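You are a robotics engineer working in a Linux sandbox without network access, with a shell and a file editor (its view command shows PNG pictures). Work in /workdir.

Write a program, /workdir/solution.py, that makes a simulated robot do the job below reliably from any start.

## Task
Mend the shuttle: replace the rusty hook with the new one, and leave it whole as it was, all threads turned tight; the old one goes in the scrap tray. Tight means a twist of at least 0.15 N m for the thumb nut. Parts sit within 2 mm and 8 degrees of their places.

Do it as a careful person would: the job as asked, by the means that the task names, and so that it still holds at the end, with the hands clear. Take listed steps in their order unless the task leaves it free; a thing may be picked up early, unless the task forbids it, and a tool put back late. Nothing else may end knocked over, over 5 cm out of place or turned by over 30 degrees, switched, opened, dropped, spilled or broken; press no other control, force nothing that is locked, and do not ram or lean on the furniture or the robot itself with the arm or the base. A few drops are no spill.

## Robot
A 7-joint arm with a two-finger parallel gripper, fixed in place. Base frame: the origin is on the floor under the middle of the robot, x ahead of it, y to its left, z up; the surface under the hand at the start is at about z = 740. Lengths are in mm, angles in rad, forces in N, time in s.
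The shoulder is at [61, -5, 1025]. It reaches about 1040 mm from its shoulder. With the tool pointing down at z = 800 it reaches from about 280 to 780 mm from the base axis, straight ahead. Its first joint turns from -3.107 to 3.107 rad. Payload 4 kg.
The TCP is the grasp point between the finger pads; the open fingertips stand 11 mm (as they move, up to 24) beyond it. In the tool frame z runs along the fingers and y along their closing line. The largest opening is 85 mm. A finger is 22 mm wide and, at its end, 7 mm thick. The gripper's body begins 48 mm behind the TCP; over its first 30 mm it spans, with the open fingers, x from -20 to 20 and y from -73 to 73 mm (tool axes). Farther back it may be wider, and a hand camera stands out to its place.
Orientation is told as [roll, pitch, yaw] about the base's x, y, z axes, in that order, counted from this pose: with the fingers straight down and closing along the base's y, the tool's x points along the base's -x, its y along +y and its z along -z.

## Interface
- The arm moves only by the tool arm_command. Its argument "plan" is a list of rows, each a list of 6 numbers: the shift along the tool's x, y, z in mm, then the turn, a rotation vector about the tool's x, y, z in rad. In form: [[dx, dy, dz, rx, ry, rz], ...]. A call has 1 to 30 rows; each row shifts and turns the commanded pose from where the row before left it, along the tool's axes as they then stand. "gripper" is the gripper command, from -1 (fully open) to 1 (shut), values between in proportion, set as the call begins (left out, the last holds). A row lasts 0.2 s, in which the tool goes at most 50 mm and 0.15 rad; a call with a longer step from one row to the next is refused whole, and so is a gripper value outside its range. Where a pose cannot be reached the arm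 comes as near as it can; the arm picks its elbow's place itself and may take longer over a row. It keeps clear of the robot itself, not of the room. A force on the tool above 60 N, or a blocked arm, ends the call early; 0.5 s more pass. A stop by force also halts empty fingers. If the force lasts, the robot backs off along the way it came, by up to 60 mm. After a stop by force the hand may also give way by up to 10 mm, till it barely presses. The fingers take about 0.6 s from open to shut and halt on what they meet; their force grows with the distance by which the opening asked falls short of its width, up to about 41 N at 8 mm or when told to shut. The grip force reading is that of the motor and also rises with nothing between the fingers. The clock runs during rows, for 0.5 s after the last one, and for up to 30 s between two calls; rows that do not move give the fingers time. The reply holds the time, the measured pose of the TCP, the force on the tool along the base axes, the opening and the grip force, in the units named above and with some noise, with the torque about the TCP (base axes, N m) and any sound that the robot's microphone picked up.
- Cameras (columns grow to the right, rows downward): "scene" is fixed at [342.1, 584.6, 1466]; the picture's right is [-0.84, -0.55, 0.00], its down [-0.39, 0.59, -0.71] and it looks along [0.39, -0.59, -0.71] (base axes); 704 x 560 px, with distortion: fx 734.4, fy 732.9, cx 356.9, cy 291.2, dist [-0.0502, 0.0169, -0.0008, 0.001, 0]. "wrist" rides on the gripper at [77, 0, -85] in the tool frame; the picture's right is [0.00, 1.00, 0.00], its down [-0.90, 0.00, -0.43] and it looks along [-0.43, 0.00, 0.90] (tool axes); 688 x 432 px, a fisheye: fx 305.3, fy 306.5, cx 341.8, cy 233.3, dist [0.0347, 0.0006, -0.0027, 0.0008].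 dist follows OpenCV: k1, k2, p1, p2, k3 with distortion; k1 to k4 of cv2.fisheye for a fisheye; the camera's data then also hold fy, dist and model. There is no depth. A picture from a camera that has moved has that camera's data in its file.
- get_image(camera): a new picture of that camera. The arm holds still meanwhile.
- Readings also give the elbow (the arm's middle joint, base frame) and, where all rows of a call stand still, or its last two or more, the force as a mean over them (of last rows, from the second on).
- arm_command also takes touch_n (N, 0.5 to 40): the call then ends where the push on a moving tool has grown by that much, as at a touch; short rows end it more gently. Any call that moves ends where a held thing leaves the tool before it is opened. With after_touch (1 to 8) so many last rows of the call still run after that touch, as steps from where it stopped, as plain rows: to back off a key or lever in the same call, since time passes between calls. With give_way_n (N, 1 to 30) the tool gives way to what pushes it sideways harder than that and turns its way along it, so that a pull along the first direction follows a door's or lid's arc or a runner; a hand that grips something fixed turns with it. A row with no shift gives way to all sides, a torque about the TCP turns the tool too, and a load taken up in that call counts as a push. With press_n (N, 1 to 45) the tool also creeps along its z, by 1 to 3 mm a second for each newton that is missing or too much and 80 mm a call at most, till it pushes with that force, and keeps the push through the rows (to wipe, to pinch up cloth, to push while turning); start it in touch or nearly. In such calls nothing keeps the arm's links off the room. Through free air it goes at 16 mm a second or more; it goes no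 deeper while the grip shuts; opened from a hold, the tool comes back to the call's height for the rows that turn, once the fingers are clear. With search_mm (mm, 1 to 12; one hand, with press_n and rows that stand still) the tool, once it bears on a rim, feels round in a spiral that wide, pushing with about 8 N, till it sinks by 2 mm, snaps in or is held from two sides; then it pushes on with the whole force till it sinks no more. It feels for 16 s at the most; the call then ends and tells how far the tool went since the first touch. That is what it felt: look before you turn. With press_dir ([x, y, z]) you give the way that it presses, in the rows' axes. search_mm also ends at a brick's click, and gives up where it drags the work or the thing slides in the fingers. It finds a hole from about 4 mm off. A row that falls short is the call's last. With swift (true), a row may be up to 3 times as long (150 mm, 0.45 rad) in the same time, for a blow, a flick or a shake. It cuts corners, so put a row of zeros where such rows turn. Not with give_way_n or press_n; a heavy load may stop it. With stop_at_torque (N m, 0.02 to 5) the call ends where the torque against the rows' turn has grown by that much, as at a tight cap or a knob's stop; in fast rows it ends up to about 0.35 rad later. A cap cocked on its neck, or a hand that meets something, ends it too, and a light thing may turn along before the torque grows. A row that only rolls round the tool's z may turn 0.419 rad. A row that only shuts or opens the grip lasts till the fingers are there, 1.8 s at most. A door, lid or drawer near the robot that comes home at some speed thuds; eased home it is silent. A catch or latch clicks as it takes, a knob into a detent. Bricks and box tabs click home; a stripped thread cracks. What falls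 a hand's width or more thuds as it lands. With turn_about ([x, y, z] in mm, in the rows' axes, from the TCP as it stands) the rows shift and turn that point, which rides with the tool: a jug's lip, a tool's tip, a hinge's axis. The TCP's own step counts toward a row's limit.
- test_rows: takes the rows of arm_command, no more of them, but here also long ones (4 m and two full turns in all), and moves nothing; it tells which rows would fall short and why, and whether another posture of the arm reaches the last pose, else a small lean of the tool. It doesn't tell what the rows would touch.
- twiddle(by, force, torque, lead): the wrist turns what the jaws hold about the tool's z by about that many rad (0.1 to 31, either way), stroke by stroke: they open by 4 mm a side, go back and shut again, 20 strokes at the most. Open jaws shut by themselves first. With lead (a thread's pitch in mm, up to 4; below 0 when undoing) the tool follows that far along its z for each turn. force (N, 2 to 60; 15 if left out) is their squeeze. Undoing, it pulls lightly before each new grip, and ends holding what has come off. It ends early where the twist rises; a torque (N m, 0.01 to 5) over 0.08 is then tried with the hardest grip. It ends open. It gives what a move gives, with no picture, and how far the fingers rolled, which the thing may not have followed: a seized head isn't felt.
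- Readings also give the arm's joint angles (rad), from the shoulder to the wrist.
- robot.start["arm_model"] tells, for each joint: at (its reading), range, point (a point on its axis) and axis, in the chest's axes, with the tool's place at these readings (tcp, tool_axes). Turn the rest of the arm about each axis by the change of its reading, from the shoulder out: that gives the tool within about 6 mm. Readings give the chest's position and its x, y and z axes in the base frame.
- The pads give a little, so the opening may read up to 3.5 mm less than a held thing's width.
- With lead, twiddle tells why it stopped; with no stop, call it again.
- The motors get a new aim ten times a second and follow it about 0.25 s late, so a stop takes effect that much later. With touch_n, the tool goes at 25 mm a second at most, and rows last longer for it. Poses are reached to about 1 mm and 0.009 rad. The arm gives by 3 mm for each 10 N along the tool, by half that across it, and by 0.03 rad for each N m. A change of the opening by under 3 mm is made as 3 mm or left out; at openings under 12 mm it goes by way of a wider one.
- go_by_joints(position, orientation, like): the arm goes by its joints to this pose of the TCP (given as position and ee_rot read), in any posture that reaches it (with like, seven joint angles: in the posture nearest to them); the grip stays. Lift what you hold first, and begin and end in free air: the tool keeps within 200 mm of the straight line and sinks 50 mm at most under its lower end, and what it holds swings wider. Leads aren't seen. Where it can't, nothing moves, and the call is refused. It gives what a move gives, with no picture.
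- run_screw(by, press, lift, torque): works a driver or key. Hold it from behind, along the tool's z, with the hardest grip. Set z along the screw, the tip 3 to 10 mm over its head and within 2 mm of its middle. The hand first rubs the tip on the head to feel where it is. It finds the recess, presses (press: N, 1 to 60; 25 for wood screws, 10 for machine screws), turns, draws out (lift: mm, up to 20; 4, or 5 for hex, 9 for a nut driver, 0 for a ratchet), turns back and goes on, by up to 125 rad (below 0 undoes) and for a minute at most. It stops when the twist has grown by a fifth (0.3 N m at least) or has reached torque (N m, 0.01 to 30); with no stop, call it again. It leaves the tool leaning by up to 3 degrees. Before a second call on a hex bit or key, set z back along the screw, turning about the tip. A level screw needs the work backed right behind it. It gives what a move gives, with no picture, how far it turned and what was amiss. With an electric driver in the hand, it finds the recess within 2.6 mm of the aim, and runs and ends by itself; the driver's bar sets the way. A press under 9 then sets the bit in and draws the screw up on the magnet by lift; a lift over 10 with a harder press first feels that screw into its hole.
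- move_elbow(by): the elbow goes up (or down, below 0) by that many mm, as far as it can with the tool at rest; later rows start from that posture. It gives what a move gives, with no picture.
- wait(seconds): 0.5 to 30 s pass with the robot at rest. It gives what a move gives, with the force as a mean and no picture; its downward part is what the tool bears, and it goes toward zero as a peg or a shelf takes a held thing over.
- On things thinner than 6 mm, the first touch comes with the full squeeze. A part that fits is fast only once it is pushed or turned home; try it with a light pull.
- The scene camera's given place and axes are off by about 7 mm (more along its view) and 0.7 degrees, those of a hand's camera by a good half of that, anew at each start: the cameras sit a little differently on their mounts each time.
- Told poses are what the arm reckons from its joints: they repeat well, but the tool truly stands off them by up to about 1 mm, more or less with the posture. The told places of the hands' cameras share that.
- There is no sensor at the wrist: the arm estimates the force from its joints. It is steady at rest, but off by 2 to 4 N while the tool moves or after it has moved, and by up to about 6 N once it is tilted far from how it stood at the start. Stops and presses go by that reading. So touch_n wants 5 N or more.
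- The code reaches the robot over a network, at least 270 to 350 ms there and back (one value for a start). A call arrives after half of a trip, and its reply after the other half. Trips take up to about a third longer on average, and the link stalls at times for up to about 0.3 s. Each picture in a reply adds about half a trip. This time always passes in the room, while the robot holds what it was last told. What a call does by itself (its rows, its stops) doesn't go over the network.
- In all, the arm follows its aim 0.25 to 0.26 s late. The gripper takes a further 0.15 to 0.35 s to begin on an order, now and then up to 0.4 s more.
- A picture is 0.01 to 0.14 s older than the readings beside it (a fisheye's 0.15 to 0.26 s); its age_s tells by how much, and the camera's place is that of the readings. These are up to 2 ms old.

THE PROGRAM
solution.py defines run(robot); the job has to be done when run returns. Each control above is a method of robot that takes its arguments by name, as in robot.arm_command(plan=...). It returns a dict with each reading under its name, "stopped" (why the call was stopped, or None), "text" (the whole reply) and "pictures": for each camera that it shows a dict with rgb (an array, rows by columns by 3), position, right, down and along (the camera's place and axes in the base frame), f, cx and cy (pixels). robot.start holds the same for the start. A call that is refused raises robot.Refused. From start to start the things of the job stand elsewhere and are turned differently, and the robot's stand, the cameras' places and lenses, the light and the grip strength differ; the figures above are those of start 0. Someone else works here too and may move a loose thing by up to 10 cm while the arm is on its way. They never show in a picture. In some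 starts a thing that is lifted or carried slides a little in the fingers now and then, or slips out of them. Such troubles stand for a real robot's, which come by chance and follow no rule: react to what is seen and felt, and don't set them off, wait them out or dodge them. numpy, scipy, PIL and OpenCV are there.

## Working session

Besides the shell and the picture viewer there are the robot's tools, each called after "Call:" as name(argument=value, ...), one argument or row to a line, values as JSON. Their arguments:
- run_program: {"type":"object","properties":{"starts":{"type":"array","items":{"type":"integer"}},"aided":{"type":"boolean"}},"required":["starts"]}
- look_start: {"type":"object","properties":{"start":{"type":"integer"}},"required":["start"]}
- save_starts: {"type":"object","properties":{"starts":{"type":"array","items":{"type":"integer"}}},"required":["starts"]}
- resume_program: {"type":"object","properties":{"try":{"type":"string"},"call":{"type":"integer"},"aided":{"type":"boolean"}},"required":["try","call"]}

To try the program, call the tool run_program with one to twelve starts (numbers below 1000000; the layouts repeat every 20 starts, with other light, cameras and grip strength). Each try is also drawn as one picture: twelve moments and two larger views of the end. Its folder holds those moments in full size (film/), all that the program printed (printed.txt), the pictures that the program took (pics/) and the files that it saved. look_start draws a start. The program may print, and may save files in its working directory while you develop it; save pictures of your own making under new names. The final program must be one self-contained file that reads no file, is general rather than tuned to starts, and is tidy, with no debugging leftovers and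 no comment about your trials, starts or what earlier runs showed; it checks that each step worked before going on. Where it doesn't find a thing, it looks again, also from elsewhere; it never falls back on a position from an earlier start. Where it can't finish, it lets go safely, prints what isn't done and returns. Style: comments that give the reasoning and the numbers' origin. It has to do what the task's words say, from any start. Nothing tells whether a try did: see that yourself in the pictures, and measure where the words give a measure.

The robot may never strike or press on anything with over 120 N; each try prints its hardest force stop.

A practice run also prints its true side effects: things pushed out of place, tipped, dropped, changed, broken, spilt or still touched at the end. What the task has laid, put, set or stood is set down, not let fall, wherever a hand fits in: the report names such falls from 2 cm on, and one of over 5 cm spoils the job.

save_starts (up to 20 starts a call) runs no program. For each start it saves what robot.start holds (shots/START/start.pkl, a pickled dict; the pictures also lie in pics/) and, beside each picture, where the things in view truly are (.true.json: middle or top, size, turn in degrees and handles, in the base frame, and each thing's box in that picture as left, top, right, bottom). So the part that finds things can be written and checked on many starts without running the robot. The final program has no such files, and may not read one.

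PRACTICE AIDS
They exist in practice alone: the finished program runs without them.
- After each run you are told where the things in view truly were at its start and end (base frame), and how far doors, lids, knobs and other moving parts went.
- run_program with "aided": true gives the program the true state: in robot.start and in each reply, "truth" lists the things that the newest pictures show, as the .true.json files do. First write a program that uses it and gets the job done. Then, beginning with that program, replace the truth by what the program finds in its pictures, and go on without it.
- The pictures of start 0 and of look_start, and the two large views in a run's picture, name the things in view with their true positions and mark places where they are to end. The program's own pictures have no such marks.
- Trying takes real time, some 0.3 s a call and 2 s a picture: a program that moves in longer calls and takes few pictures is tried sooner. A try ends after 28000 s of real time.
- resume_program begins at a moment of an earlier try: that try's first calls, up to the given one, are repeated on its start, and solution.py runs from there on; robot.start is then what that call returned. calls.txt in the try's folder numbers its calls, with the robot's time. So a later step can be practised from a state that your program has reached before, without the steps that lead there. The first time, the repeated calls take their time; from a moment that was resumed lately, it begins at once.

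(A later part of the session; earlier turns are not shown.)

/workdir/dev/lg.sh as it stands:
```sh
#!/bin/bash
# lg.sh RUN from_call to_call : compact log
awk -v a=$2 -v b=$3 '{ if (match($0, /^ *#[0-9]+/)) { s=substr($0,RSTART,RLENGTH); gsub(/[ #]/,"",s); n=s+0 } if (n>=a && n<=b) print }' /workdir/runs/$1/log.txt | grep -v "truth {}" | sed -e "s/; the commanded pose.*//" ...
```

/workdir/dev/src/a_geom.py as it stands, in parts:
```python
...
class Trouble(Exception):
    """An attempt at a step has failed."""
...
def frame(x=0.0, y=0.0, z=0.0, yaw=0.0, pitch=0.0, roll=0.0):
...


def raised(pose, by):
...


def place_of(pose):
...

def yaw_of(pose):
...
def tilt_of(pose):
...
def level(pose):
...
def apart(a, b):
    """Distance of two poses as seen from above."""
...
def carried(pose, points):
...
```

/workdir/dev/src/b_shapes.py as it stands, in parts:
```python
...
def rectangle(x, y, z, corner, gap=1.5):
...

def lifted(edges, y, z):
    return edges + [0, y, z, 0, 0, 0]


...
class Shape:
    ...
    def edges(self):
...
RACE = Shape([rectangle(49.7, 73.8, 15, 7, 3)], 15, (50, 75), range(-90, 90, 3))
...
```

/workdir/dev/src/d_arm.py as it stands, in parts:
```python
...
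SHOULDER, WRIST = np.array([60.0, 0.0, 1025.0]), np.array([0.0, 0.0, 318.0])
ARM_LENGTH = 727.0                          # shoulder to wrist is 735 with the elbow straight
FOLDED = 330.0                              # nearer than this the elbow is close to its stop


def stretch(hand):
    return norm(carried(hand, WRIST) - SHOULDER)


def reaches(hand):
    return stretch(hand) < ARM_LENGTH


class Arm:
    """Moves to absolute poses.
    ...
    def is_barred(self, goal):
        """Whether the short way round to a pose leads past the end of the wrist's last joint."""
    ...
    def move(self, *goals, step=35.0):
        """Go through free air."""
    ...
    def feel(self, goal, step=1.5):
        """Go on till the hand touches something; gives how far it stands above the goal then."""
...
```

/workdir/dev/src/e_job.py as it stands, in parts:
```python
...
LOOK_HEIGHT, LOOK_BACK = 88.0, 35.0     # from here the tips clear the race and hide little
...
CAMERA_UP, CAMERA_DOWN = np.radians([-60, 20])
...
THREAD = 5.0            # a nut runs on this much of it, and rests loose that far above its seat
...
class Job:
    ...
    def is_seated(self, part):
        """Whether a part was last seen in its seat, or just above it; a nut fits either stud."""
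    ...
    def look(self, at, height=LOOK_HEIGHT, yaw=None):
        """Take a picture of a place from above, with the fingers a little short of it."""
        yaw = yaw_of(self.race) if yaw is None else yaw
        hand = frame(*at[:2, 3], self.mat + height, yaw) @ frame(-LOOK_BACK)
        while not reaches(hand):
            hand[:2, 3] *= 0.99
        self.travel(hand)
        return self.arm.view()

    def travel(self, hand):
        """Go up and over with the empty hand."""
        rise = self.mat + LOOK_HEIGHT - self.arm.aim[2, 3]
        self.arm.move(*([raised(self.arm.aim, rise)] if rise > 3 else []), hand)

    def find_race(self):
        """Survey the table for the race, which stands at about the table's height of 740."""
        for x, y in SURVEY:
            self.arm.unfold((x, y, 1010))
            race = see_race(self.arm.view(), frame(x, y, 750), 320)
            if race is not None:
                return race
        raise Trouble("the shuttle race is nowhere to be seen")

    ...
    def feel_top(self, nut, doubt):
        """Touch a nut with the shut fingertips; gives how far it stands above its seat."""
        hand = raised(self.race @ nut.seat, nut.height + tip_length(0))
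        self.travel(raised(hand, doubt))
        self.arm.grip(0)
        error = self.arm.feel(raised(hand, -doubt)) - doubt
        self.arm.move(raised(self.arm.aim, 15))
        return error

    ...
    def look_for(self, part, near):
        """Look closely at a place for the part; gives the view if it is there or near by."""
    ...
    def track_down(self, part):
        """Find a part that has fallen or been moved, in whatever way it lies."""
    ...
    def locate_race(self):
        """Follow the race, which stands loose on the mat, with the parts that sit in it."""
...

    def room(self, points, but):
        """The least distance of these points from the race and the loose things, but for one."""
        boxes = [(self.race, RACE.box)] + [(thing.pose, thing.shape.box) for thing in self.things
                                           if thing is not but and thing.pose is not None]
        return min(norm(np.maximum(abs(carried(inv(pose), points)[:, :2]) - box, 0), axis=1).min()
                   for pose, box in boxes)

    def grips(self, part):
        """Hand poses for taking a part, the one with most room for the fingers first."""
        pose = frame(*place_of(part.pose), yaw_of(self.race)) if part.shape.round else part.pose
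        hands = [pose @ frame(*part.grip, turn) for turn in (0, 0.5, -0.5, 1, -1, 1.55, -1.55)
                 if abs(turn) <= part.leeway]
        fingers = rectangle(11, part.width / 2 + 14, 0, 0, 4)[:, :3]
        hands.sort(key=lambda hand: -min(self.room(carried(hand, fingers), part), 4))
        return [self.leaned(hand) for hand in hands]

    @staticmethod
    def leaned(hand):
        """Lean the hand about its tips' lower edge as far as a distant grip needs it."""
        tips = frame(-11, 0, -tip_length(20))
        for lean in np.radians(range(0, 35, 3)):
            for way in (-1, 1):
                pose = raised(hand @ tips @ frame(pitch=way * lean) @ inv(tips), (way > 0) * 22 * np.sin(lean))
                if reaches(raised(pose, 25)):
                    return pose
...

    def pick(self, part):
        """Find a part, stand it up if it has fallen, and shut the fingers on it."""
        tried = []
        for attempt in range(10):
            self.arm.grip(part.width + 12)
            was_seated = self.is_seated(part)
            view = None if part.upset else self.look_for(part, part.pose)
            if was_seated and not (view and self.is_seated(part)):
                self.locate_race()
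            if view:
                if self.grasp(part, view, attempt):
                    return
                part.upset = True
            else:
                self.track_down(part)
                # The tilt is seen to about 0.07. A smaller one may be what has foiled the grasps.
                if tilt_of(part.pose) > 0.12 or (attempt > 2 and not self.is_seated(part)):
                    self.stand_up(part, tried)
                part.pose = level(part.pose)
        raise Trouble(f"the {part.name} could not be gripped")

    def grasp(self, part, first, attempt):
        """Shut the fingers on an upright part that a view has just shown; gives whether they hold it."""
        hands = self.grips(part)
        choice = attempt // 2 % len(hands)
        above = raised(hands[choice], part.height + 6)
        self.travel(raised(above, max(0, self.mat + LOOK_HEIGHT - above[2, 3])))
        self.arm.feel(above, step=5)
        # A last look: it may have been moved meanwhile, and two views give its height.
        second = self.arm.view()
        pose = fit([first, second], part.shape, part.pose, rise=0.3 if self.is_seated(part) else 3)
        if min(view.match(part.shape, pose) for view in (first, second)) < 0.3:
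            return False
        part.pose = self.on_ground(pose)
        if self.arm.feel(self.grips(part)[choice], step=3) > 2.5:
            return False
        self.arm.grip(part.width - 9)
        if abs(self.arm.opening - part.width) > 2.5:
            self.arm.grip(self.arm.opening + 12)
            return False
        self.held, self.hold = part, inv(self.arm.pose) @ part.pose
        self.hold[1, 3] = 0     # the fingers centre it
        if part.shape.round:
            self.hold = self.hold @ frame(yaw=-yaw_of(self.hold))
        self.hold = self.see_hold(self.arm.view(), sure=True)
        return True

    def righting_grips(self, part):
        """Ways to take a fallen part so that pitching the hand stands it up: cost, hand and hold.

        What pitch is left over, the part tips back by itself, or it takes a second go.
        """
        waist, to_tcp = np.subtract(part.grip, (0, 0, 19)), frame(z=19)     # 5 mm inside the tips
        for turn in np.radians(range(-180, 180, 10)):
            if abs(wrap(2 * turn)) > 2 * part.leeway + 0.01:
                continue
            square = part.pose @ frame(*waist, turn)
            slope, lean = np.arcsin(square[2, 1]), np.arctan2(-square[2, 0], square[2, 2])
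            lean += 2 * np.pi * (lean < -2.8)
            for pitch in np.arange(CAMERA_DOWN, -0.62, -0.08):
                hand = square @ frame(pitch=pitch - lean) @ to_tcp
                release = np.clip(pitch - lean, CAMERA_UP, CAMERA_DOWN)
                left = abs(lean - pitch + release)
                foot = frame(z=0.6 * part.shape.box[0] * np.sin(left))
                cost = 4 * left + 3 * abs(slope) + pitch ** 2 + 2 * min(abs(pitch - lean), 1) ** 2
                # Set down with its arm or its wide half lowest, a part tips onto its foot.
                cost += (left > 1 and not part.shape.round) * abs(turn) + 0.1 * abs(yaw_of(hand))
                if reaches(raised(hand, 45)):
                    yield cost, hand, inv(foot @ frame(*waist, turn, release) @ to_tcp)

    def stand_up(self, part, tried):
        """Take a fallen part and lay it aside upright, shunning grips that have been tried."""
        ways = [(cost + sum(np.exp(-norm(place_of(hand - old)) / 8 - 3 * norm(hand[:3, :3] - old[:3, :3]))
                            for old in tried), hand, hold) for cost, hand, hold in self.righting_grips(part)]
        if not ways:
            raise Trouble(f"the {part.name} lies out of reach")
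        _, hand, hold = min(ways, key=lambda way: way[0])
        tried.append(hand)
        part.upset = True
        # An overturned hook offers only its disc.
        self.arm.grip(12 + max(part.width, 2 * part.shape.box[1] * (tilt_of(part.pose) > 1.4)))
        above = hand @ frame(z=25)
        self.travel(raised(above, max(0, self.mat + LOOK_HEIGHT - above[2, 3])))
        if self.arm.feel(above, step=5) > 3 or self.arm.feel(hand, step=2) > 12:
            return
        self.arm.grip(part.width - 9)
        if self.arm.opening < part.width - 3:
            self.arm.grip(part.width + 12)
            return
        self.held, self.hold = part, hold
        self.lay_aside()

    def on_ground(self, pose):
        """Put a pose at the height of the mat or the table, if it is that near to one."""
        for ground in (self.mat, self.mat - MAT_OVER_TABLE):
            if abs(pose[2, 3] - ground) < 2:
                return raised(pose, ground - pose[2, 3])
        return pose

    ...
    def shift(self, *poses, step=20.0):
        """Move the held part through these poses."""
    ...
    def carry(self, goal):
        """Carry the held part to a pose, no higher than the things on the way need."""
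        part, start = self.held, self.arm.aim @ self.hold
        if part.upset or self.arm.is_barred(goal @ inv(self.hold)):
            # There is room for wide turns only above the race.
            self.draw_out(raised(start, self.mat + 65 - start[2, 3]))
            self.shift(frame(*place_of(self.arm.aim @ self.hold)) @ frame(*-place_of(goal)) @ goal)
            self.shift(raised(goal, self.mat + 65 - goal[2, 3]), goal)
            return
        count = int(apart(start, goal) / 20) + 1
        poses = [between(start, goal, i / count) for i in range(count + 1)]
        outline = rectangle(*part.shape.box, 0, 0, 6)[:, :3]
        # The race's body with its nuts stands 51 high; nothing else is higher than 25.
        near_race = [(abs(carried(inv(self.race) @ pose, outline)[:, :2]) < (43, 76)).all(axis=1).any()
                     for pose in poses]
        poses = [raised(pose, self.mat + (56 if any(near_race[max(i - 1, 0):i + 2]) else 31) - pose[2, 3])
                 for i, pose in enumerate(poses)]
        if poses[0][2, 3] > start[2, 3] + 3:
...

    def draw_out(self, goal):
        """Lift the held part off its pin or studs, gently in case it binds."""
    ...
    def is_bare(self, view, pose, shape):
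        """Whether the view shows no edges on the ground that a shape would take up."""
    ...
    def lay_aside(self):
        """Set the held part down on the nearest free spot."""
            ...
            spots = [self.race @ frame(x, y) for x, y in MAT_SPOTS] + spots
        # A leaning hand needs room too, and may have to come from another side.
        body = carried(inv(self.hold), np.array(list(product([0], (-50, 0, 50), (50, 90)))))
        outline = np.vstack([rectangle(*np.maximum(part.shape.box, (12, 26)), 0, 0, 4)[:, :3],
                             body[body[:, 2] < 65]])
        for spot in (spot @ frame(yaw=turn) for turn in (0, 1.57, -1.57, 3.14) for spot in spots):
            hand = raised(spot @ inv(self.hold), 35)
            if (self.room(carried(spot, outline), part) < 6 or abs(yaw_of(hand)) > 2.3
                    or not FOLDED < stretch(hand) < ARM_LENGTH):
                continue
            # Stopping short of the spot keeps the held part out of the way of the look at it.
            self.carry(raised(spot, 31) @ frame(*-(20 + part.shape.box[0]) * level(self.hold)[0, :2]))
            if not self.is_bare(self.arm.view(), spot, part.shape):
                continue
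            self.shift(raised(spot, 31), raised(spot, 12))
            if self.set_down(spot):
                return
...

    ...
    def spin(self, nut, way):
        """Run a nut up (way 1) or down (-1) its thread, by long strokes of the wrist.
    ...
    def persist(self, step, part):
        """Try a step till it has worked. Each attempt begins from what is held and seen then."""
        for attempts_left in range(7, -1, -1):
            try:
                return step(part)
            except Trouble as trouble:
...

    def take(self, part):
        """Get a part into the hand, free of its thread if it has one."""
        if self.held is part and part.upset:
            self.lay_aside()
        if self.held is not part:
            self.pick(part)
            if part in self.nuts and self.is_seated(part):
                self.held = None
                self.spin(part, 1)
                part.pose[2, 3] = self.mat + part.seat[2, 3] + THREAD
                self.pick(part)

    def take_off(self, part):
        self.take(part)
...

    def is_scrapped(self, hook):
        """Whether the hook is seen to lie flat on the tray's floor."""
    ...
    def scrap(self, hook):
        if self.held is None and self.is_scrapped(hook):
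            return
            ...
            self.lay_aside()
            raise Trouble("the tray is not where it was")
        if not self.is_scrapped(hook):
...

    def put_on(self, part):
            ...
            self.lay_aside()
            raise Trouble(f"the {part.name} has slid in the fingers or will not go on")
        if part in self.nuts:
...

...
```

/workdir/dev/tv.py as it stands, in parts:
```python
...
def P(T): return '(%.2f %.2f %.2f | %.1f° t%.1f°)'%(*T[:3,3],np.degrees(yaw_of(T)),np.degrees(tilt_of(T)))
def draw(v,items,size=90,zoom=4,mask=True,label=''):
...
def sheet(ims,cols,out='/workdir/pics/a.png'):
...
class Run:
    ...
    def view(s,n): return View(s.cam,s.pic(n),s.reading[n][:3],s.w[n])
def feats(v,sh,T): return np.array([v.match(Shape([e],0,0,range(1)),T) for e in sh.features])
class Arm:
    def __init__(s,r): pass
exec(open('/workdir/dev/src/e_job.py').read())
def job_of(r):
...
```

```bash
cd /workdir; dev/lg.sh 021_start56 28 125 190 | grep -v "< passes.*False\|view w=\|< feel" | cut -c1-190 | head -90
```

```text
#29  {8, T} t68 (607.50 3.90 814.70 0.1°) F [1.8, 1.5, -1.8] w 36.7 g 0.0 
#30  {1, 'gripper': 0.64} t70 (607.50 3.90 815.10 0.1°) F [1.9, 1.5, -1.7] w 24.3 g 29.2 
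< see_hold(view31, sure=True) = (-0.06 -0.05 -30.71 -1.7°) was (0.20 0.00 -30.71 0.1°) m=0.75
< grasp(bobbin holder, view25, 0) = True 
< pick(bobbin holder) = None pose (607.64 4.06 784.39 0.2°) in race (0.04 -0.12 31.87 0.2°)
> lay_aside()
#32  {6, T} t72 (608.60 4.30 838.50 0.1°) F [0.4, 2.6, -1.1] w 24.3 g 28.9 
#33  {7} t74 (574.50 89.80 838.90 1.2°) F [-1.1, 1.9, -1.4] w 24.3 g 29.3 
#34  {7, 'gripper': 0.1} t77 (565.70 110.30 832.80 1.6°) F [1.0, 2.2, -1.3] w 38.3 g 0.1 
EXP drop bobbin holder at [-40.27 101.75   0.  ]
! lay_aside() Trouble('test drop of bobbin holder')
! take_off(bobbin holder) Trouble('test drop of bobbin holder')
> take_off(bobbin holder)
> pick(bobbin holder)
#35  {1, 'gripper': 0.14} t78 (565.70 110.30 832.80 1.6°) F [0.9, 2.2, -1.2] w 35.6 g 0.0 
> look_round(bobbin holder, (567.28 105.90 752.52 -0.2°))
#36  {1, 'gripper': 1.0} t80 (565.70 110.30 832.80 1.6°) F [1.0, 2.0, -1.2] w 0.0 g 27.5 
#37  {5} t82 (532.60 106.20 852.50 0.2°) F [-1.0, 3.0, -1.6] w 0.0 g 27.1 
truth {'shuttle bobbin': ([608.0, 5.0, 791.0], -91.0, 0), 'bobbin holder': ([574.0, 161.0, 761.0], -112.0, 0), 'scrap tray': ([610.0, 231.0, 764.0], -90.0, 0)}
#39  {7} t85 (493.10 251.60 852.30 -0.1°) F [0.9, 1.6, -1.1] w 0.0 g 26.9 
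#41  {7} t87 (612.20 177.60 852.10 -0.1°) F [1.6, 3.9, -0.5] w 0.0 g 26.7 
#43  {7} t90 (612.60 33.90 852.10 -0.1°) F [0.8, 0.5, -1.6] w 0.0 g 27.6 
#45  {7} t93 (492.20 -38.40 852.60 -0.1°) F [-0.7, 1.6, -0.1] w 0.0 g 27.6 
#47  {13} t97 (440.20 111.40 852.50 -85.8°) F [0.5, 0.9, -0.4] w 0.0 g 27.0 
#49  {24} t103 (439.80 101.30 851.90 85.6°) F [0.0, 2.2, -1.6] w 0.0 g 27.3 
sightings view38 HOLDER [('0.66', '(567.24 162.54 752.15 -22.7°)'), ('0.65', '(567.22 162.52 752.15 -22.7°)')]
sightings view38 HOLDER_UNDERSIDE [('0.34', '(566.72 163.18 762.59 -16.5° t152.0)'), ('0.25', '(604.21 53.18 795.62 -113.4° t131.0)')]
< look_round(bobbin holder, (567.28 105.90 752.52 -0.2°)) = True pose (567.24 162.54 752.15 -22.7°) in race (-40.29 158.39 -0.37 -22.7°)
#51  {1, 'gripper': 0.14} t135 (439.90 101.40 852.00 85.5°) F [-0.1, 2.1, -1.8] w 36.7 g 0.1 
#52  {13} t138 (532.50 162.50 840.10 0.0°) F [0.2, 2.0, -1.1] w 36.7 g 0.0 
< passes(bobbin holder, view53, (567.30 161.93 752.15 -21.2°), need=0.40) = True m=0.72 w=-0.06
> grasp(bobbin holder, view53, 1)
#54  {5} t140 (567.30 161.70 840.20 -21.3°) F [-0.6, 0.8, -0.1] w 36.7 g 0.1 
#55  {7, T} t143 (567.40 162.20 805.10 -21.2°) F [1.7, 3.0, -1.5] w 36.7 g 0.1 
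#57  {8, T} t145 (567.90 162.20 797.80 -21.5°) F [1.0, 0.0, 1.0] w 36.7 g 0.1 stopped in row 6: touch
< grasp(bobbin holder, view53, 1) = False 
#58  {1, 'gripper': 0.14} t146 (567.90 162.20 797.80 -21.5°) F [1.1, 0.1, 1.2] w 36.7 g 0.0 
> look_round(bobbin holder, (567.39 162.10 752.52 -21.6°))
#59  {1, 'gripper': 1.0} t148 (567.80 162.60 798.70 -21.4°) F [2.0, 1.3, 1.5] w 0.0 g 23.6 
#60  {7} t149 (566.20 162.20 839.30 -21.0°) F [2.3, -1.2, -0.1] w 0.0 g 27.4 stopped in row 3: the held thing left the tool
! look_round(bobbin holder, (567.39 162.10 752.52 -21.6°)) Trouble('the arm did not get there (stopped in row 3: the held thing left the tool
! pick(bobbin holder) Trouble('the arm did not get there (stopped in row 3: the held thing left the tool
! take_off(bobbin holder) Trouble('the arm did not get there (stopped in row 3: the held thing left the tool
> take_off(bobbin holder)
> pick(bobbin holder)
#61  {1, 'gripper': 0.14} t150 (566.50 162.20 839.50 -21.0°) F [2.4, -1.2, -0.1] w 36.7 g 0.0 
> look_round(bobbin holder, (567.39 162.10 752.52 -21.6°))
#62  {1, 'gripper': 1.0} t152 (566.50 162.20 839.50 -21.0°) F [2.4, -1.2, -0.1] w 0.0 g 27.6 
#63  {5} t154 (532.00 161.70 852.20 -0.1°) F [1.7, 1.9, -0.9] w 0.0 g 27.4 
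truth {'bobbin holder': ([572.0, 148.0, 761.0], -95.0, 0), 'scrap tray': ([604.0, 216.0, 764.0], -91.0, 0)}
#65  {7} t156 (492.70 307.40 852.30 -0.1°) F [1.4, 2.9, -1.4] w 0.0 g 27.6 
#67  {7} t159 (612.90 234.50 852.50 -0.1°) F [-0.2, 1.3, 0.1] w 0.0 g 27.5 
#69  {7} t162 (613.10 90.90 852.70 -0.1°) F [1.8, 0.7, -0.7] w 0.0 g 27.4 
#71  {7} t164 (493.60 17.20 853.00 0.1°) F [1.2, 1.1, -1.3] w 0.0 g 26.9 
#73  {13} t168 (440.20 167.10 852.90 -85.7°) F [1.8, -0.6, -0.6] w 0.0 g 27.2 
#75  {24} t174 (440.20 157.70 852.90 86.1°) F [0.5, 0.9, -1.6] w 0.0 g 27.1 
sightings view64 HOLDER [('0.34', '(558.43 147.19 754.58 -8.3° t26.8)'), ('0.21', '(638.53 178.90 760.65 93.5° t69.4)')]
sightings view64 HOLDER_UNDERSIDE [('0.31', '(564.69 146.59 766.41 -9.0° t178.1)'), ('0.27', '(583.92 154.21 765.88 -5.4° t133.1)')]
sightings view66 HOLDER [('0.62', '(565.21 146.66 752.49 -5.9° t2.1)'), ('0.26', '(577.20 168.55 759.75 49.5° t70.0)')]
sightings view66 HOLDER_UNDERSIDE [('0.32', '(564.77 146.50 766.64 96.8° t177.4)'), ('0.21', '(572.93 204.67 789.71 91.4° t125.3)')]
< look_round(bobbin holder, (567.39 162.10 752.52 -21.6°)) = True pose (565.21 146.66 752.49 -5.9° t2.1) in race (-42.32 142.50 -0.03 -6.0° t2.1)
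#77  {1, 'gripper': 0.14} t206 (440.40 157.70 853.20 86.0°) F [0.7, 0.8, -1.4] w 36.7 g 0.1 
#78  {13} t210 (530.20 146.80 840.70 0.4°) F [-0.1, 2.4, -1.2] w 36.7 g 0.1 
< passes(bobbin holder, view79, (564.83 146.39 752.49 -4.2°), need=0.40) = True m=0.70 w=-0.04
> grasp(bobbin holder, view79, 1)
#80  {3} t212 (564.60 147.10 840.30 -4.1°) F [1.2, 1.7, -0.4] w 36.7 g 0.0 
#81  {7, T} t214 (565.20 147.20 806.00 -4.1°) F [1.5, 1.3, -0.2] w 36.7 g 0.1 
#83  {8, T} t216 (564.80 147.20 797.50 -4.6°) F [1.4, 2.8, 0.8] w 36.7 g 0.1 stopped in row 6: touch
< grasp(bobbin holder, view79, 1) = False 
#84  {1, 'gripper': 0.14} t218 (564.80 147.40 797.50 -4.6°) F [1.4, 2.9, 0.7] w 36.7 g 0.0 
> look_round(bobbin holder, (564.14 146.82 752.52 -5.1°))
#85  {1, 'gripper': 1.0} t219 (564.90 147.70 798.60 -4.6°) F [1.8, 4.0, 3.0] w 0.0 g 23.7 
#86  {6} t220 (562.90 146.90 840.00 -4.6°) F [1.0, 2.1, -0.7] w 0.0 g 27.6 stopped in row 3: the held thing left the tool
! look_round(bobbin holder, (564.14 146.82 752.52 -5.1°)) Trouble('the arm did not get there (stopped in row 3: the held thing left the tool
! pick(bobbin holder) Trouble('the arm did not get there (stopped in row 3: the held thing left the tool
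! take_off(bobbin holder) Trouble('the arm did not get there (stopped in row 3: the held thing left the tool
> take_off(bobbin holder)
> pick(bobbin holder)
#87  {1, 'gripper': 0.14} t222 (562.90 146.60 840.00 -4.6°) F [0.8, 2.2, -0.7] w 36.7 g 0.0 
> look_round(bobbin holder, (564.14 146.82 752.52 -5.1°))
#88  {1, 'gripper': 1.0} t223 (562.90 146.60 840.00 -4.6°) F [0.8, 2.3, -0.5] w 0.0 g 27.4 
#89  {4} t225 (529.40 146.70 852.70 -0.2°) F [1.3, 1.7, -0.3] w 0.0 g 27.3 
truth {'bobbin holder': ([572.0, 132.0, 761.0], -87.0, 0), 'scrap tray': ([603.0, 200.0, 764.0], -90.0, 0)}
#91  {7} t228 (488.20 292.10 852.00 0.2°) F [1.1, 1.2, -0.7] w 0.0 g 26.6 
#93  {7} t230 (608.80 218.60 852.30 0.3°) F [0.2, 1.1, -1.1] w 0.0 g 27.5 
#95  {7} t233 (609.00 74.40 851.90 0.2°) F [1.2, 0.7, -2.5] w 0.0 g 27.7 
#97  {7} t236 (488.80 1.80 851.90 0.1°) F [0.2, 1.8, -0.1] w 0.0 g 27.0 
#99  {13} t240 (436.10 151.80 851.80 -86.0°) F [0.7, 0.1, -0.8] w 0.0 g 27.2 
#101  {24} t246 (437.00 142.00 851.50 85.8°) F [1.5, 0.3, 1.0] w 0.0 g 27.0 
sightings view90 HOLDER [('0.63', '(565.03 130.84 752.35 2.2° t1.0)'), ('0.24', '(635.77 161.35 760.15 85.5° t52.9)')]
```

```bash
cd /workdir; grep -E "EXP|truth \{'|look_round\(.*=|stand_up|grasp.*=|^ *!|lay_aside|out of reach" runs/021_start57/log.txt | sed -e 's/^ *//' | cut -c1-200 | awk '/EXP/{n=14} n-->0' | head -70; grep -n -B6 "out of reach" runs/021_start57/log.txt | head -30 | cut -c1-420
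```

```text
EXP drop thumb nut at [-57.25  94.06   0.  ]
! lay_aside() Trouble('test drop of thumb nut')
! take_off(thumb nut) Trouble('test drop of thumb nut')
truth {'thumb nut': ([567.0, 140.0, 762.0], -158.0, 41)}
< look_round(thumb nut, (550.87 148.16 752.32 -0.0°)) = True pose (567.25 133.64 757.33 84.7° t44.1) in race (-40.86 79.56 5.01 84.7° t44.1)
> stand_up(thumb nut, [])
> lay_aside()
truth {'thumb nut': ([550.0, -24.0, 788.0], -149.0, 3)}
< lay_aside() = None 
< stand_up(thumb nut, []) = None 
truth {'thumb nut': ([550.0, -56.0, 760.0], -149.0, 0)}
< look_round(thumb nut, (550.00 -57.90 752.32 89.9°)) = True pose (549.93 -56.73 752.62 0.3° t0.8) in race (-58.07 -110.82 0.30 0.4° t0.8)
truth {'thumb nut': ([550.0, -55.0, 760.0], -149.0, 0)}
< grasp(thumb nut, view142, 2) = True 
EXP drop bobbin at [-35.46 -82.5    0.  ]
! lay_aside() Trouble('test drop of bobbin')
! take_off(bobbin) Trouble('test drop of bobbin')
truth {'shuttle bobbin': ([581.0, -10.0, 773.0], -95.0, 0)}
< look_round(bobbin, (572.55 -28.42 752.32 -0.0°)) = True pose (580.30 -11.44 766.19 -0.2°) in race (-27.72 -65.52 13.87 -0.2°)
truth {'shuttle bobbin': ([581.0, -11.0, 773.0], -95.0, 0)}
< grasp(bobbin, view261, 1) = True 
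> lay_aside()
truth {'shuttle bobbin': ([519.0, -149.0, 789.0], -95.0, 0)}
< lay_aside() = None 
truth {'shuttle bobbin': ([550.0, -150.0, 759.0], -95.0, 0)}
truth {'rusty hook': ([612.0, 55.0, 788.0], -89.0, 0)}
< grasp(rusty hook, view281, 0) = True 
EXP drop rusty hook at [-3.45 99.67  0.  ]
! scrap(rusty hook) Trouble('test drop of rusty hook')
truth {'rusty hook': ([608.0, 142.0, 770.0], -83.0, 26)}
< look_round(rusty hook, (604.67 153.73 752.32 -2.0°)) = True pose (604.07 136.49 761.51 6.1° t26.2) in race (-4.03 82.42 9.20 6.1° t26.2)
< look_round(rusty hook, (604.07 136.49 761.51 6.1° t26.2)) = True pose (604.06 136.66 761.43 6.2° t26.2) in race (-4.05 82.59 9.11 6.2° t26.2)
> stand_up(rusty hook, [])
> lay_aside()
truth {'rusty hook': ([528.0, 143.0, 793.0], -90.0, 1)}
truth {'rusty hook': ([528.0, -88.0, 793.0], -90.0, 1)}
truth {'rusty hook': ([528.0, -181.0, 793.0], -90.0, 1)}
truth {'rusty hook': ([528.0, -236.0, 794.0], -90.0, 1)}
truth {'rusty hook': ([581.0, -192.0, 793.0], -90.0, 1)}
truth {'rusty hook': ([631.0, -88.0, 794.0], -90.0, 1)}
truth {'rusty hook': ([580.0, -246.0, 793.0], -90.0, 1)}
EXP drop thumb nut at [-6.72 58.41  0.  ]
! insert(thumb nut, rests=5.00) Trouble('test drop of thumb nut')
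! put_on(thumb nut) Trouble('test drop of thumb nut')
truth {'bobbin holder': ([612.0, 180.0, 761.0], -95.0, 0), 'thumb nut': ([590.0, 161.0, 760.0], 169.0, 180)}
< look_round(thumb nut, (601.15 112.00 752.32 0.3°)) = True pose (590.47 159.80 766.29 -180.0° t179.1) in race (-17.18 106.26 13.97 179.7° t179.1)
> stand_up(thumb nut, [])
< stand_up(thumb nut, []) = None 
truth {'bobbin holder': ([612.0, 173.0, 761.0], -97.0, 0), 'thumb nut': ([588.0, 156.0, 760.0], 160.0, 180)}
< look_round(thumb nut, (590.47 159.80 766.29 -180.0°)) = True pose (588.24 155.17 766.14 -179.9° t179.6) in race (-19.43 101.64 13.82 179.8° t179.6)
> stand_up(thumb nut, [(597.06 159.69 776.14 0.2° t20.0)])
> lay_aside()
truth {'thumb nut': ([533.0, 200.0, 797.0], 56.0, 100)}
truth {'thumb nut': ([449.0, 230.0, 784.0], 56.0, 100)}
truth {'thumb nut': ([381.0, 230.0, 785.0], 56.0, 100)}
1193-      #589  {'plan': 9} t1299 (367.70 240.80 795.10 -39.6° t59.9) F [-0.3, 0.7, -1.4] Mz 0.36 w 23.6 g 28.5 q7 -1.88 
1194-      #590 view w=23.6 hand (367.70 240.80 795.10 -39.7° t59.8)
1195-        truth {'thumb nut': ([381.0, 230.0, 785.0], 56.0, 100)}
1196-     < is_bare(view590, (397.45 202.66 739.32 0.3°), NUT) = False 
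1197-      #591  {'plan': 12, 'touch_n': 6.0} t1302 (367.10 241.60 842.90 -39.7° t59.8) F [-0.2, 0.4, -4.2] Mz 0.42 w 23.6 g 28.6 q7 -1.83 
1198-     < feel((368.20 240.63 841.92 -39.7° t60.0), step=4) = 0.98 
1199:      #592  {'plan': 14} t1306 (368.60 233.20 842.90 -2.4° t60.1) F [-1.8, 1.6, -2.6] Mz 0.25 w 23.6 g 28.2 q7 -1.18 out of reach, approached as far as the arm can: row 6 (row 6: joint 4 at its end (1 is at the shoulder); short by 4.0 mm and 0.14 rad)
1200:     ! lay_aside() Trouble('the arm did not get there (out of reach)')
1201:    ! stand_up(thumb nut, [(597.06 159.69 776.14 0.2° t20.0)]) Trouble('the arm did not get there (out of reach)')
1202:   ! pick(thumb nut) Trouble('the arm did not get there (out of reach)')
1203:  ! put_on(thumb nut) Trouble('the arm did not get there (out of reach)')
--
1227-      #605  {'plan': 9} t1338 (365.80 240.30 795.30 -40.2° t59.9) F [-0.4, 1.4, -2.4] Mz 0.26 w 23.6 g 28.6 q7 0.05 
1228-      #606 view w=23.6 hand (365.80 240.30 795.30 -40.3° t59.8)
1229-        truth {'thumb nut': ([379.0, 230.0, 785.0], 56.0, 100)}
1230-   < is_bare(view606, (395.89 202.00 739.32 0.5°), NUT) = False 
1231-      #607  {'plan': 12, 'touch_n': 6.0} t1342 (365.90 241.00 843.10 -40.2° t59.8) F [-0.1, 1.9, -3.5] Mz 0.12 w 23.6 g 29.0 q7 0.13 
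1232-   < feel((366.45 239.90 841.92 -39.6° t60.0), step=4) = 1.18 
1233:      #608  {'plan': 14} t1345 (366.80 231.30 842.90 -1.0° t59.9) F [-1.6, 1.3, -1.9] Mz 0.29 w 23.6 g 28.9 q7 -0.15 out of reach, approached as far as the arm can: row 6 (row 6: joint 4 at its end (1 is at the shoulder); short by 2.0 mm and 0.105 rad)
1234:   ! lay_aside() Trouble('the arm did not get there (out of reach)')
1235:  ! put_on(thumb nut) Trouble('the arm did not get there (out of reach)')
1236- > put_on(thumb nut)
1237:      #609  {'plan': 10} t1347 (375.70 225.00 843.40 -1.4° t57.5) F [-0.3, 1.6, -2.8] Mz 0.09 w 23.6 g 28.5 q7 -0.00 out of reach, approached as far as the arm can: row 1 (row 1: joint 4, 6 at its end (1 is at the shoulder); short by 23.0 mm and 0.087 rad)
1238:   ! locate_race() Trouble('the arm did not get there (out of reach)')
1239:  ! put_on(thumb nut) Trouble('the arm did not get there (out of reach)')
--
1263-      #622  {'plan': 9} t1374 (365.80 239.80 795.20 -39.5° t60.0) F [-0.3, 0.3, -1.7] Mz 0.43 w 23.6 g 28.5 q7 -0.01 
1264-      #623 view w=23.6 hand (365.80 239.80 795.20 -39.6° t59.9)
1265-        truth {'thumb nut': ([379.0, 229.0, 785.0], 56.0, 100)}
1266-   < is_bare(view623, (395.89 202.00 739.32 0.5°), NUT) = False 
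```

```bash
cd /workdir; grep -h "is_bare" runs/021_start57/log.txt | sed 's/^ *//' | head -20; cat > /tmp/s.py <<'EOF'
exec(open('/workdir/dev/tv.py').read())
r=Run('021_start57'); ims=[]
for l in r.log:
    m=re.search(r'is_bare\(view(\d+), \((\S+) (\S+) (\S+) (\S+)°\), (\w+)\) = False',l)
    if m and len(ims)<10:
        v=r.view(int(m[1])); T=frame(*map(float,m.groups()[1:4]),np.radians(float(m[5]))); sh=globals()[m[6]]
        b=Shape([rectangle(*np.add(sh.box,6),0,0,3)],0,0,range(1))
        ims.append(draw(v,[(b,T)],240,1.1,True,m[1]))
sheet(ims,5)
EOF
python3 /tmp/s.py
```

```text
< is_bare(view34, (603.13 174.06 752.32 -0.0°), HOLDER) = True 
< is_bare(view119, (550.00 -57.90 752.32 89.9°), NUT) = True 
< is_bare(view151, (550.13 174.10 752.32 -0.0°), NUT) = True 
< is_bare(view210, (550.00 -57.90 752.32 -0.0°), NUT) = True 
< is_bare(view226, (466.06 54.14 739.32 -0.0°), COVER) = True 
< is_bare(view270, (549.94 -150.90 752.32 -0.0°), BOBBIN) = True 
< is_bare(view332, (550.13 174.10 752.32 -0.0°), HOOK) = False 
< is_bare(view336, (550.00 -57.90 752.32 -0.0°), HOOK) = False 
< is_bare(view340, (549.94 -150.90 752.32 -0.0°), HOOK) = False 
< is_bare(view344, (549.91 -205.90 752.32 -0.0°), HOOK) = False 
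< is_bare(view348, (602.94 -160.94 752.32 -0.0°), HOOK) = False 
< is_bare(view352, (653.00 -57.96 752.32 -0.0°), HOOK) = False 
< is_bare(view356, (602.91 -215.94 752.32 -0.0°), HOOK) = False 
< is_bare(view360, (698.13 174.01 752.32 -0.0°), HOOK) = False 
< is_bare(view364, (698.00 -57.99 752.32 -0.0°), HOOK) = False 
< is_bare(view368, (465.98 -95.86 739.32 -0.0°), HOOK) = False 
< is_bare(view372, (466.15 204.14 739.32 -0.0°), HOOK) = False 
< is_bare(view376, (397.98 -95.82 739.32 -0.0°), HOOK) = False 
< is_bare(view380, (398.15 204.18 739.32 -0.0°), HOOK) = False 
< is_bare(view384, (549.94 -150.90 752.32 -90.0°), HOOK) = False 
```

View /workdir/pics/a.png

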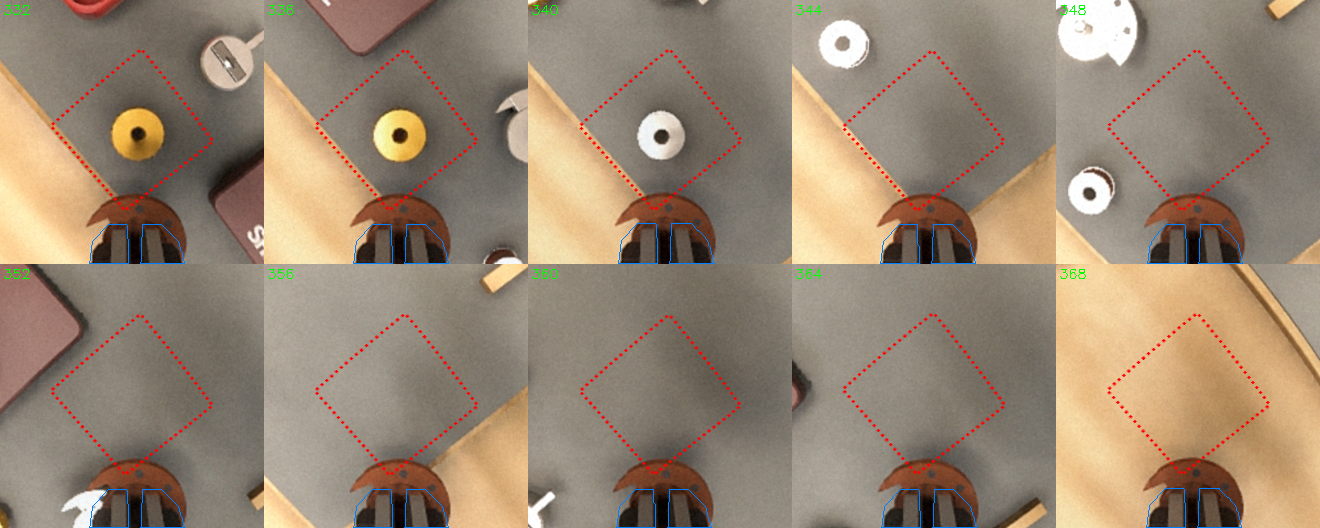

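```bash
cd /workdir; python3 - <<'EOF'
def sub(s,a,b,new):
    i=s.index(a); j=s.index(b,i); return s[:i]+new+s[j:]
def rep(s,a,b):
    assert a in s,a
    return s.replace(a,b)
p='dev/src/b_shapes.py'; s=open(p).read()
s=rep(s,"def lifted(",'''def patch(x, y):
    """Points all over a level rectangle of these half sizes."""
    return np.array(list(product(np.linspace(-x, x, 7), np.linspace(-y, y, 11), [0])))


def lifted(''')
open(p,'w').write(s)
p='dev/src/d_arm.py'; s=open(p).read()
s=rep(s,"FOLDED = 330.0                              # nearer than this the elbow is close to its stop","FOLDED = 300.0                              # and 245 with the elbow at its other stop")
s=sub(s,"def stretch(","class Arm:",'''def reaches(hand):
    return FOLDED < norm(carried(hand, WRIST) - SHOULDER) < ARM_LENGTH


''')
open(p,'w').write(s)

p='dev/src/e_job.py'; s=open(p).read()
s=rep(s,'''        while not reaches(hand):
            hand[:2, 3] *= 0.99
''','''        while not reaches(hand):
            hand[:2, 3] += 0.02 * ([500, 0] - hand[:2, 3])
''')
s=sub(s,"    def travel(","    def find_race(",'''    def way_up(self):
        """The pose straight above, where the fingers clear everything; none if they do already."""
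        rise = self.mat + LOOK_HEIGHT - self.arm.aim[2, 3]
        return [raised(self.arm.aim, rise)] if rise > 3 else []

    def travel(self, hand):
        """Go up and over with the empty hand."""
        self.arm.move(*self.way_up(), hand)

    def set_fingers(self, opening):
        """Open or shut the empty hand where it can catch nothing."""
        for above in self.way_up():
            self.arm.move(above)
        self.arm.grip(opening)

''')
s=rep(s,'''        self.arm.grip(0)
        views = [self.look(frame(x, y) @ near''','''        self.set_fingers(0)
        views = [self.look(frame(x, y) @ near''')
s=sub(s,"    def room(","    @staticmethod",'''    def room(self, points, but):
        """How far each point is from the race and the loose things, but for one."""
        boxes = [(self.race, RACE.box)] + [(thing.pose, thing.shape.box) for thing in self.things
                                           if thing is not but and thing.pose is not None]
        return np.min([norm(np.maximum(abs(carried(inv(level(pose)), points)[:, :2]) - box, 0), axis=1)
                       for pose, box in boxes], axis=0)

    def crowding(self, hand, width, part):
        """The share of the opened fingers' ends that would come down on something else."""
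        ends = np.vstack([patch(11, 5) + [0, side * (width / 2 + 10), -24] for side in (1, -1)])
        return np.mean(self.room(carried(hand, ends), part) < 2)

    def grips(self, part):
        """Hand poses for taking an upright part, the least crowded first."""
        pose = frame(*place_of(part.pose), yaw_of(self.race)) if part.shape.round else part.pose
        hands = [pose @ frame(*part.grip, turn) for turn in (0, 0.5, -0.5, 1, -1, 1.55, -1.55)
                 if abs(turn) <= part.leeway]
        return sorted(hands, key=lambda hand: self.crowding(hand, part.width, part))

''')
s=sub(s,"    def pick(","        # A last look",'''    def pick(self, part):
        """Find a part and shut the fingers on it. One that lies badly is first laid aside upright."""
        tried, foiled = [], False
        for _ in range(12):
            self.set_fingers(part.width + 12)
            was_seated = self.is_seated(part)
            view = None if part.upset else self.look_for(part, part.pose)
            if was_seated and not (view and self.is_seated(part)):
                self.locate_race()
            if view:
                if self.grasp(part, view):
                    return
                part.upset = foiled = True
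            else:
                self.track_down(part)
                # The tilt is seen to about 0.07.
                if tilt_of(part.pose) > 0.12 or (foiled and not self.is_seated(part)):
                    foiled = not self.stand_up(part, tried)
                part.pose = level(part.pose)
        raise Trouble(f"the {part.name} could not be gripped")

    def approach(self, hand, short):
        """Come down along the fingers to this far short of a grip; gives False if they meet something."""
        above = hand @ frame(z=short)
        self.travel(raised(above, max(0, self.mat + LOOK_HEIGHT - above[2, 3])))
        return self.arm.feel(above, step=5) < 3

    def grasp(self, part, first):
        """Shut the fingers on an upright part that a view has just shown; gives whether they hold it."""
        grip = inv(part.pose) @ self.grips(part)[0]
        if not self.approach(self.leaned(part.pose @ grip), part.height + 6):
            return False
''')
s=rep(s,"self.arm.feel(self.grips(part)[choice], step=3)","self.arm.feel(self.leaned(part.pose @ grip), step=3)")
s=sub(s,"    def righting_grips(","    def on_ground(",'''    def righting_grips(self, part):
        """Ways to take a fallen part so that pitching the hand stands it up: cost, hand, hold, width.

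        The pitch that is left over, the part tips back by itself, or it takes a second go.
        """
        waist = np.subtract(part.grip, (0, 0, 19))      # 5 mm inside the fingertips
        by_outline = part.width > 20 or tilt_of(part.pose) > 1.4    # and not by its pin or lugs
        for turn, aside in product(np.radians(range(-180, 180, 10)), (0, -6, 6)):
            square, width = frame(*waist, turn), part.width
            if by_outline:
                x, y, _ = carried(inv(square), part.shape.edges[:, :3]).T
                y = y[abs(x - aside) < 13]
                square, width = square @ frame(y=(y.min() + y.max()) / 2), np.ptp(y)
            elif not part.leeway and abs(np.sin(turn)) > 0.01:
                continue
            x_up, y_up, z_up = (part.pose @ square)[2, :3]
            lean = (np.arctan2(-x_up, z_up) + 2.8) % (2 * np.pi) - 2.8
            for pitch in np.arange(CAMERA_DOWN, -0.62, -0.08):
                hand = part.pose @ square @ frame(pitch=pitch - lean) @ frame(aside, 0, 19)
                release = np.clip(pitch - lean, CAMERA_UP, CAMERA_DOWN)
                left = abs(lean - pitch + release)
                overhang = 0.6 * part.shape.box[0] * np.sin(left)
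                hold = inv(raised(square, overhang) @ frame(pitch=release) @ frame(aside, 0, 19))
                # Wanted: little left over, both fingers level, the hand between upright and square
                # to the part, free fingers. With its arm or wide half lowest, a part tips onto its foot.
                cost = (4 * left + 3 * abs(y_up) + pitch ** 2 + 2 * min(abs(pitch - lean), 1) ** 2
                        + 4 * self.crowding(hand, width, part) + 0.02 * (abs(aside) + width)
                        + 0.1 * abs(yaw_of(hand)) + (left > 1 and not part.shape.round) * abs(turn))
                if reaches(raised(hand, 45)) and reaches(raised(hand, 75)):
                    yield cost, hand, hold, width

    def stand_up(self, part, tried):
        """Take a part as it lies, shunning grips that were tried, and lay it aside; False if it is missed."""
        def cost(way):
            return way[0] + sum(np.exp(-apart(way[1], old) / 8 - 3 * norm((way[1] - old)[:3, :3]))
                                for old in tried)

        ways = list(self.righting_grips(part))
        if not ways:
            raise Trouble(f"the {part.name} lies out of reach")
        _, hand, hold, width = min(ways, key=cost)
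        tried.append(hand)
        part.upset = True
        self.set_fingers(width + 10)
        if not self.approach(hand, 25) or self.arm.feel(hand, step=2) > 9:
            return False
        self.arm.grip(part.width - 9)
        if not 0.6 * width < self.arm.opening < width + 5:
            self.arm.grip(width + 10)
            return False
        self.held, self.hold = part, hold
        self.lay_aside()
        return True

''')
s=sub(s,"        if part.upset or self.arm.is_barred(goal","        count =",'''        hand = goal @ inv(self.hold)
        if part.upset or self.arm.is_barred(hand):
            # Wide turns are made high over the race, and the way is gone with the hand upright.
            high = self.mat + LOOK_HEIGHT + 12
            self.draw_out(raised(start, high - self.arm.aim[2, 3]))
            self.shift(frame(*hand[:2, 3], high, yaw_of(hand)) @ self.hold)
            self.shift(raised(goal, high - hand[2, 3]), goal)
            return
''')
s=rep(s,"outline = rectangle(*part.shape.box, 0, 0, 6)[:, :3]","outline = patch(*part.shape.box)")
s=sub(s,"        # A leaning hand needs room too","            self.shift(raised(spot, 31), raised",'''        # A leaning hand needs room too, and may have to come from another side.
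        body = carried(inv(self.hold), np.array(list(product([0], (-50, 0, 50), (50, 90)))))
        ground = np.vstack([patch(*np.maximum(part.shape.box, (12, 26))), body[body[:, 2] < 65]])
        # Stopping short of the spot keeps the held part out of the way of the look at it.
        back = 22 + 1.4 * part.shape.box[0] + 30 * np.sin(tilt_of(self.hold))
        for spot in (spot @ frame(yaw=turn) for turn in (0, 1.57, -1.57, 3.14) for spot in spots):
            hand = raised(spot @ inv(self.hold), 35)
            short = level(hand) @ frame(-back) @ inv(level(hand))
            if (self.room(carried(spot, ground), part).min() < 6 or abs(yaw_of(hand)) > 2.3
                    or not all(map(reaches, (hand, short @ hand, raised(short @ level(hand), 40))))):
                continue
            self.carry(short @ raised(spot, 31))
            if not self.is_bare(self.arm.view(), spot, part.shape):
                continue
''')
s=rep(s,'''        """Try a step till it has worked. Each attempt begins from what is held and seen then."""
        for attempts_left in range(7, -1, -1):
            try:
''','''        """Try a step till it has worked. Each attempt begins empty-handed, from what is seen then."""
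        for attempts_left in range(7, -1, -1):
            try:
                if self.held:
                    self.lay_aside()
''')
s=sub(s,"        if self.held is part and part.upset:","    def take_off(",'''        self.pick(part)
        if part in self.nuts and self.is_seated(part):
            self.held = None
            self.spin(part, 1)
            part.pose[2, 3] = self.mat + part.seat[2, 3] + THREAD
            self.pick(part)

''')
s=rep(s,"if self.held is None and self.is_scrapped(hook):","if self.is_scrapped(hook):")
s=rep(s,'''            self.lay_aside()
            raise Trouble("the tray is not''','''            raise Trouble("the tray is not''')
s=rep(s,'''            self.lay_aside()
            raise Trouble(f"the {part.name} has slid''','''            raise Trouble(f"the {part.name} has slid''')
open(p,'w').write(s)
EOF
python3 dev/make.py extra=dev/x3.py; cat > /tmp/s.py <<'EOF'
exec(open('/workdir/dev/tv.py').read())
r=Run('021_start56'); j=job_of(r)
for part,pose in ((j.holder,frame(567.3,162,752.5,-0.37)),(j.nuts[0],frame(590.47,109.8,766.3,np.pi,np.pi)),(j.bobbin,frame(607.5-61,20,752.5)),(j.cover,frame(557,5,765,0,-0.6)),(j.new_hook,frame(607,-80,762,0,0,0.5)),(j.new_hook,frame(607,-100,770,0,2.58))):
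    old=part.pose; part.pose=pose; t=time.time(); w=sorted(j.righting_grips(part),key=lambda w:w[0])[0]
    print(part.name,'%.2f'%w[0],P(w[1]),'hold',P(w[2]),'w %.1f'%w[3],'crowd %.2f'%j.crowding(w[1],w[3],part),'%.1fs'%(time.time()-t)); part.pose=old
EOF
python3 /tmp/s.py
```

```text
1346 lines
bobbin holder 0.72 (562.53 159.37 784.17 | 28.8° t1.7°) hold (6.36 0.00 -31.49 | -50.0° t1.7°) w 24.7 crowd 0.01 0.9s
thumb nut 9.56 (596.97 109.80 776.15 | -0.0° t20.0°) hold (-13.07 0.00 -26.55 | 180.0° t60.0°) w 23.0 crowd 0.00 0.7s
bobbin 0.54 (541.05 20.00 780.17 | 0.0° t1.7°) hold (6.25 0.00 -27.50 | 0.0° t1.7°) w 20.7 crowd 0.00 0.7s
race cover 4.12 (558.53 5.00 804.49 | 0.0° t16.7°) hold (-12.80 0.00 -37.39 | 0.0° t17.7°) w 14.7 crowd 0.86 0.0s
new hook 0.43 (607.00 -92.73 791.26 | -90.0° t20.0°) hold (-1.95 0.00 -31.85 | 90.0° t8.6°) w 5.2 crowd 0.00 0.9s
new hook 9.54 (620.42 -100.00 776.85 | 0.0° t20.0°) hold (-21.84 -0.00 -31.61 | 0.0° t60.0°) w 43.1 crowd 0.45 0.7s
```

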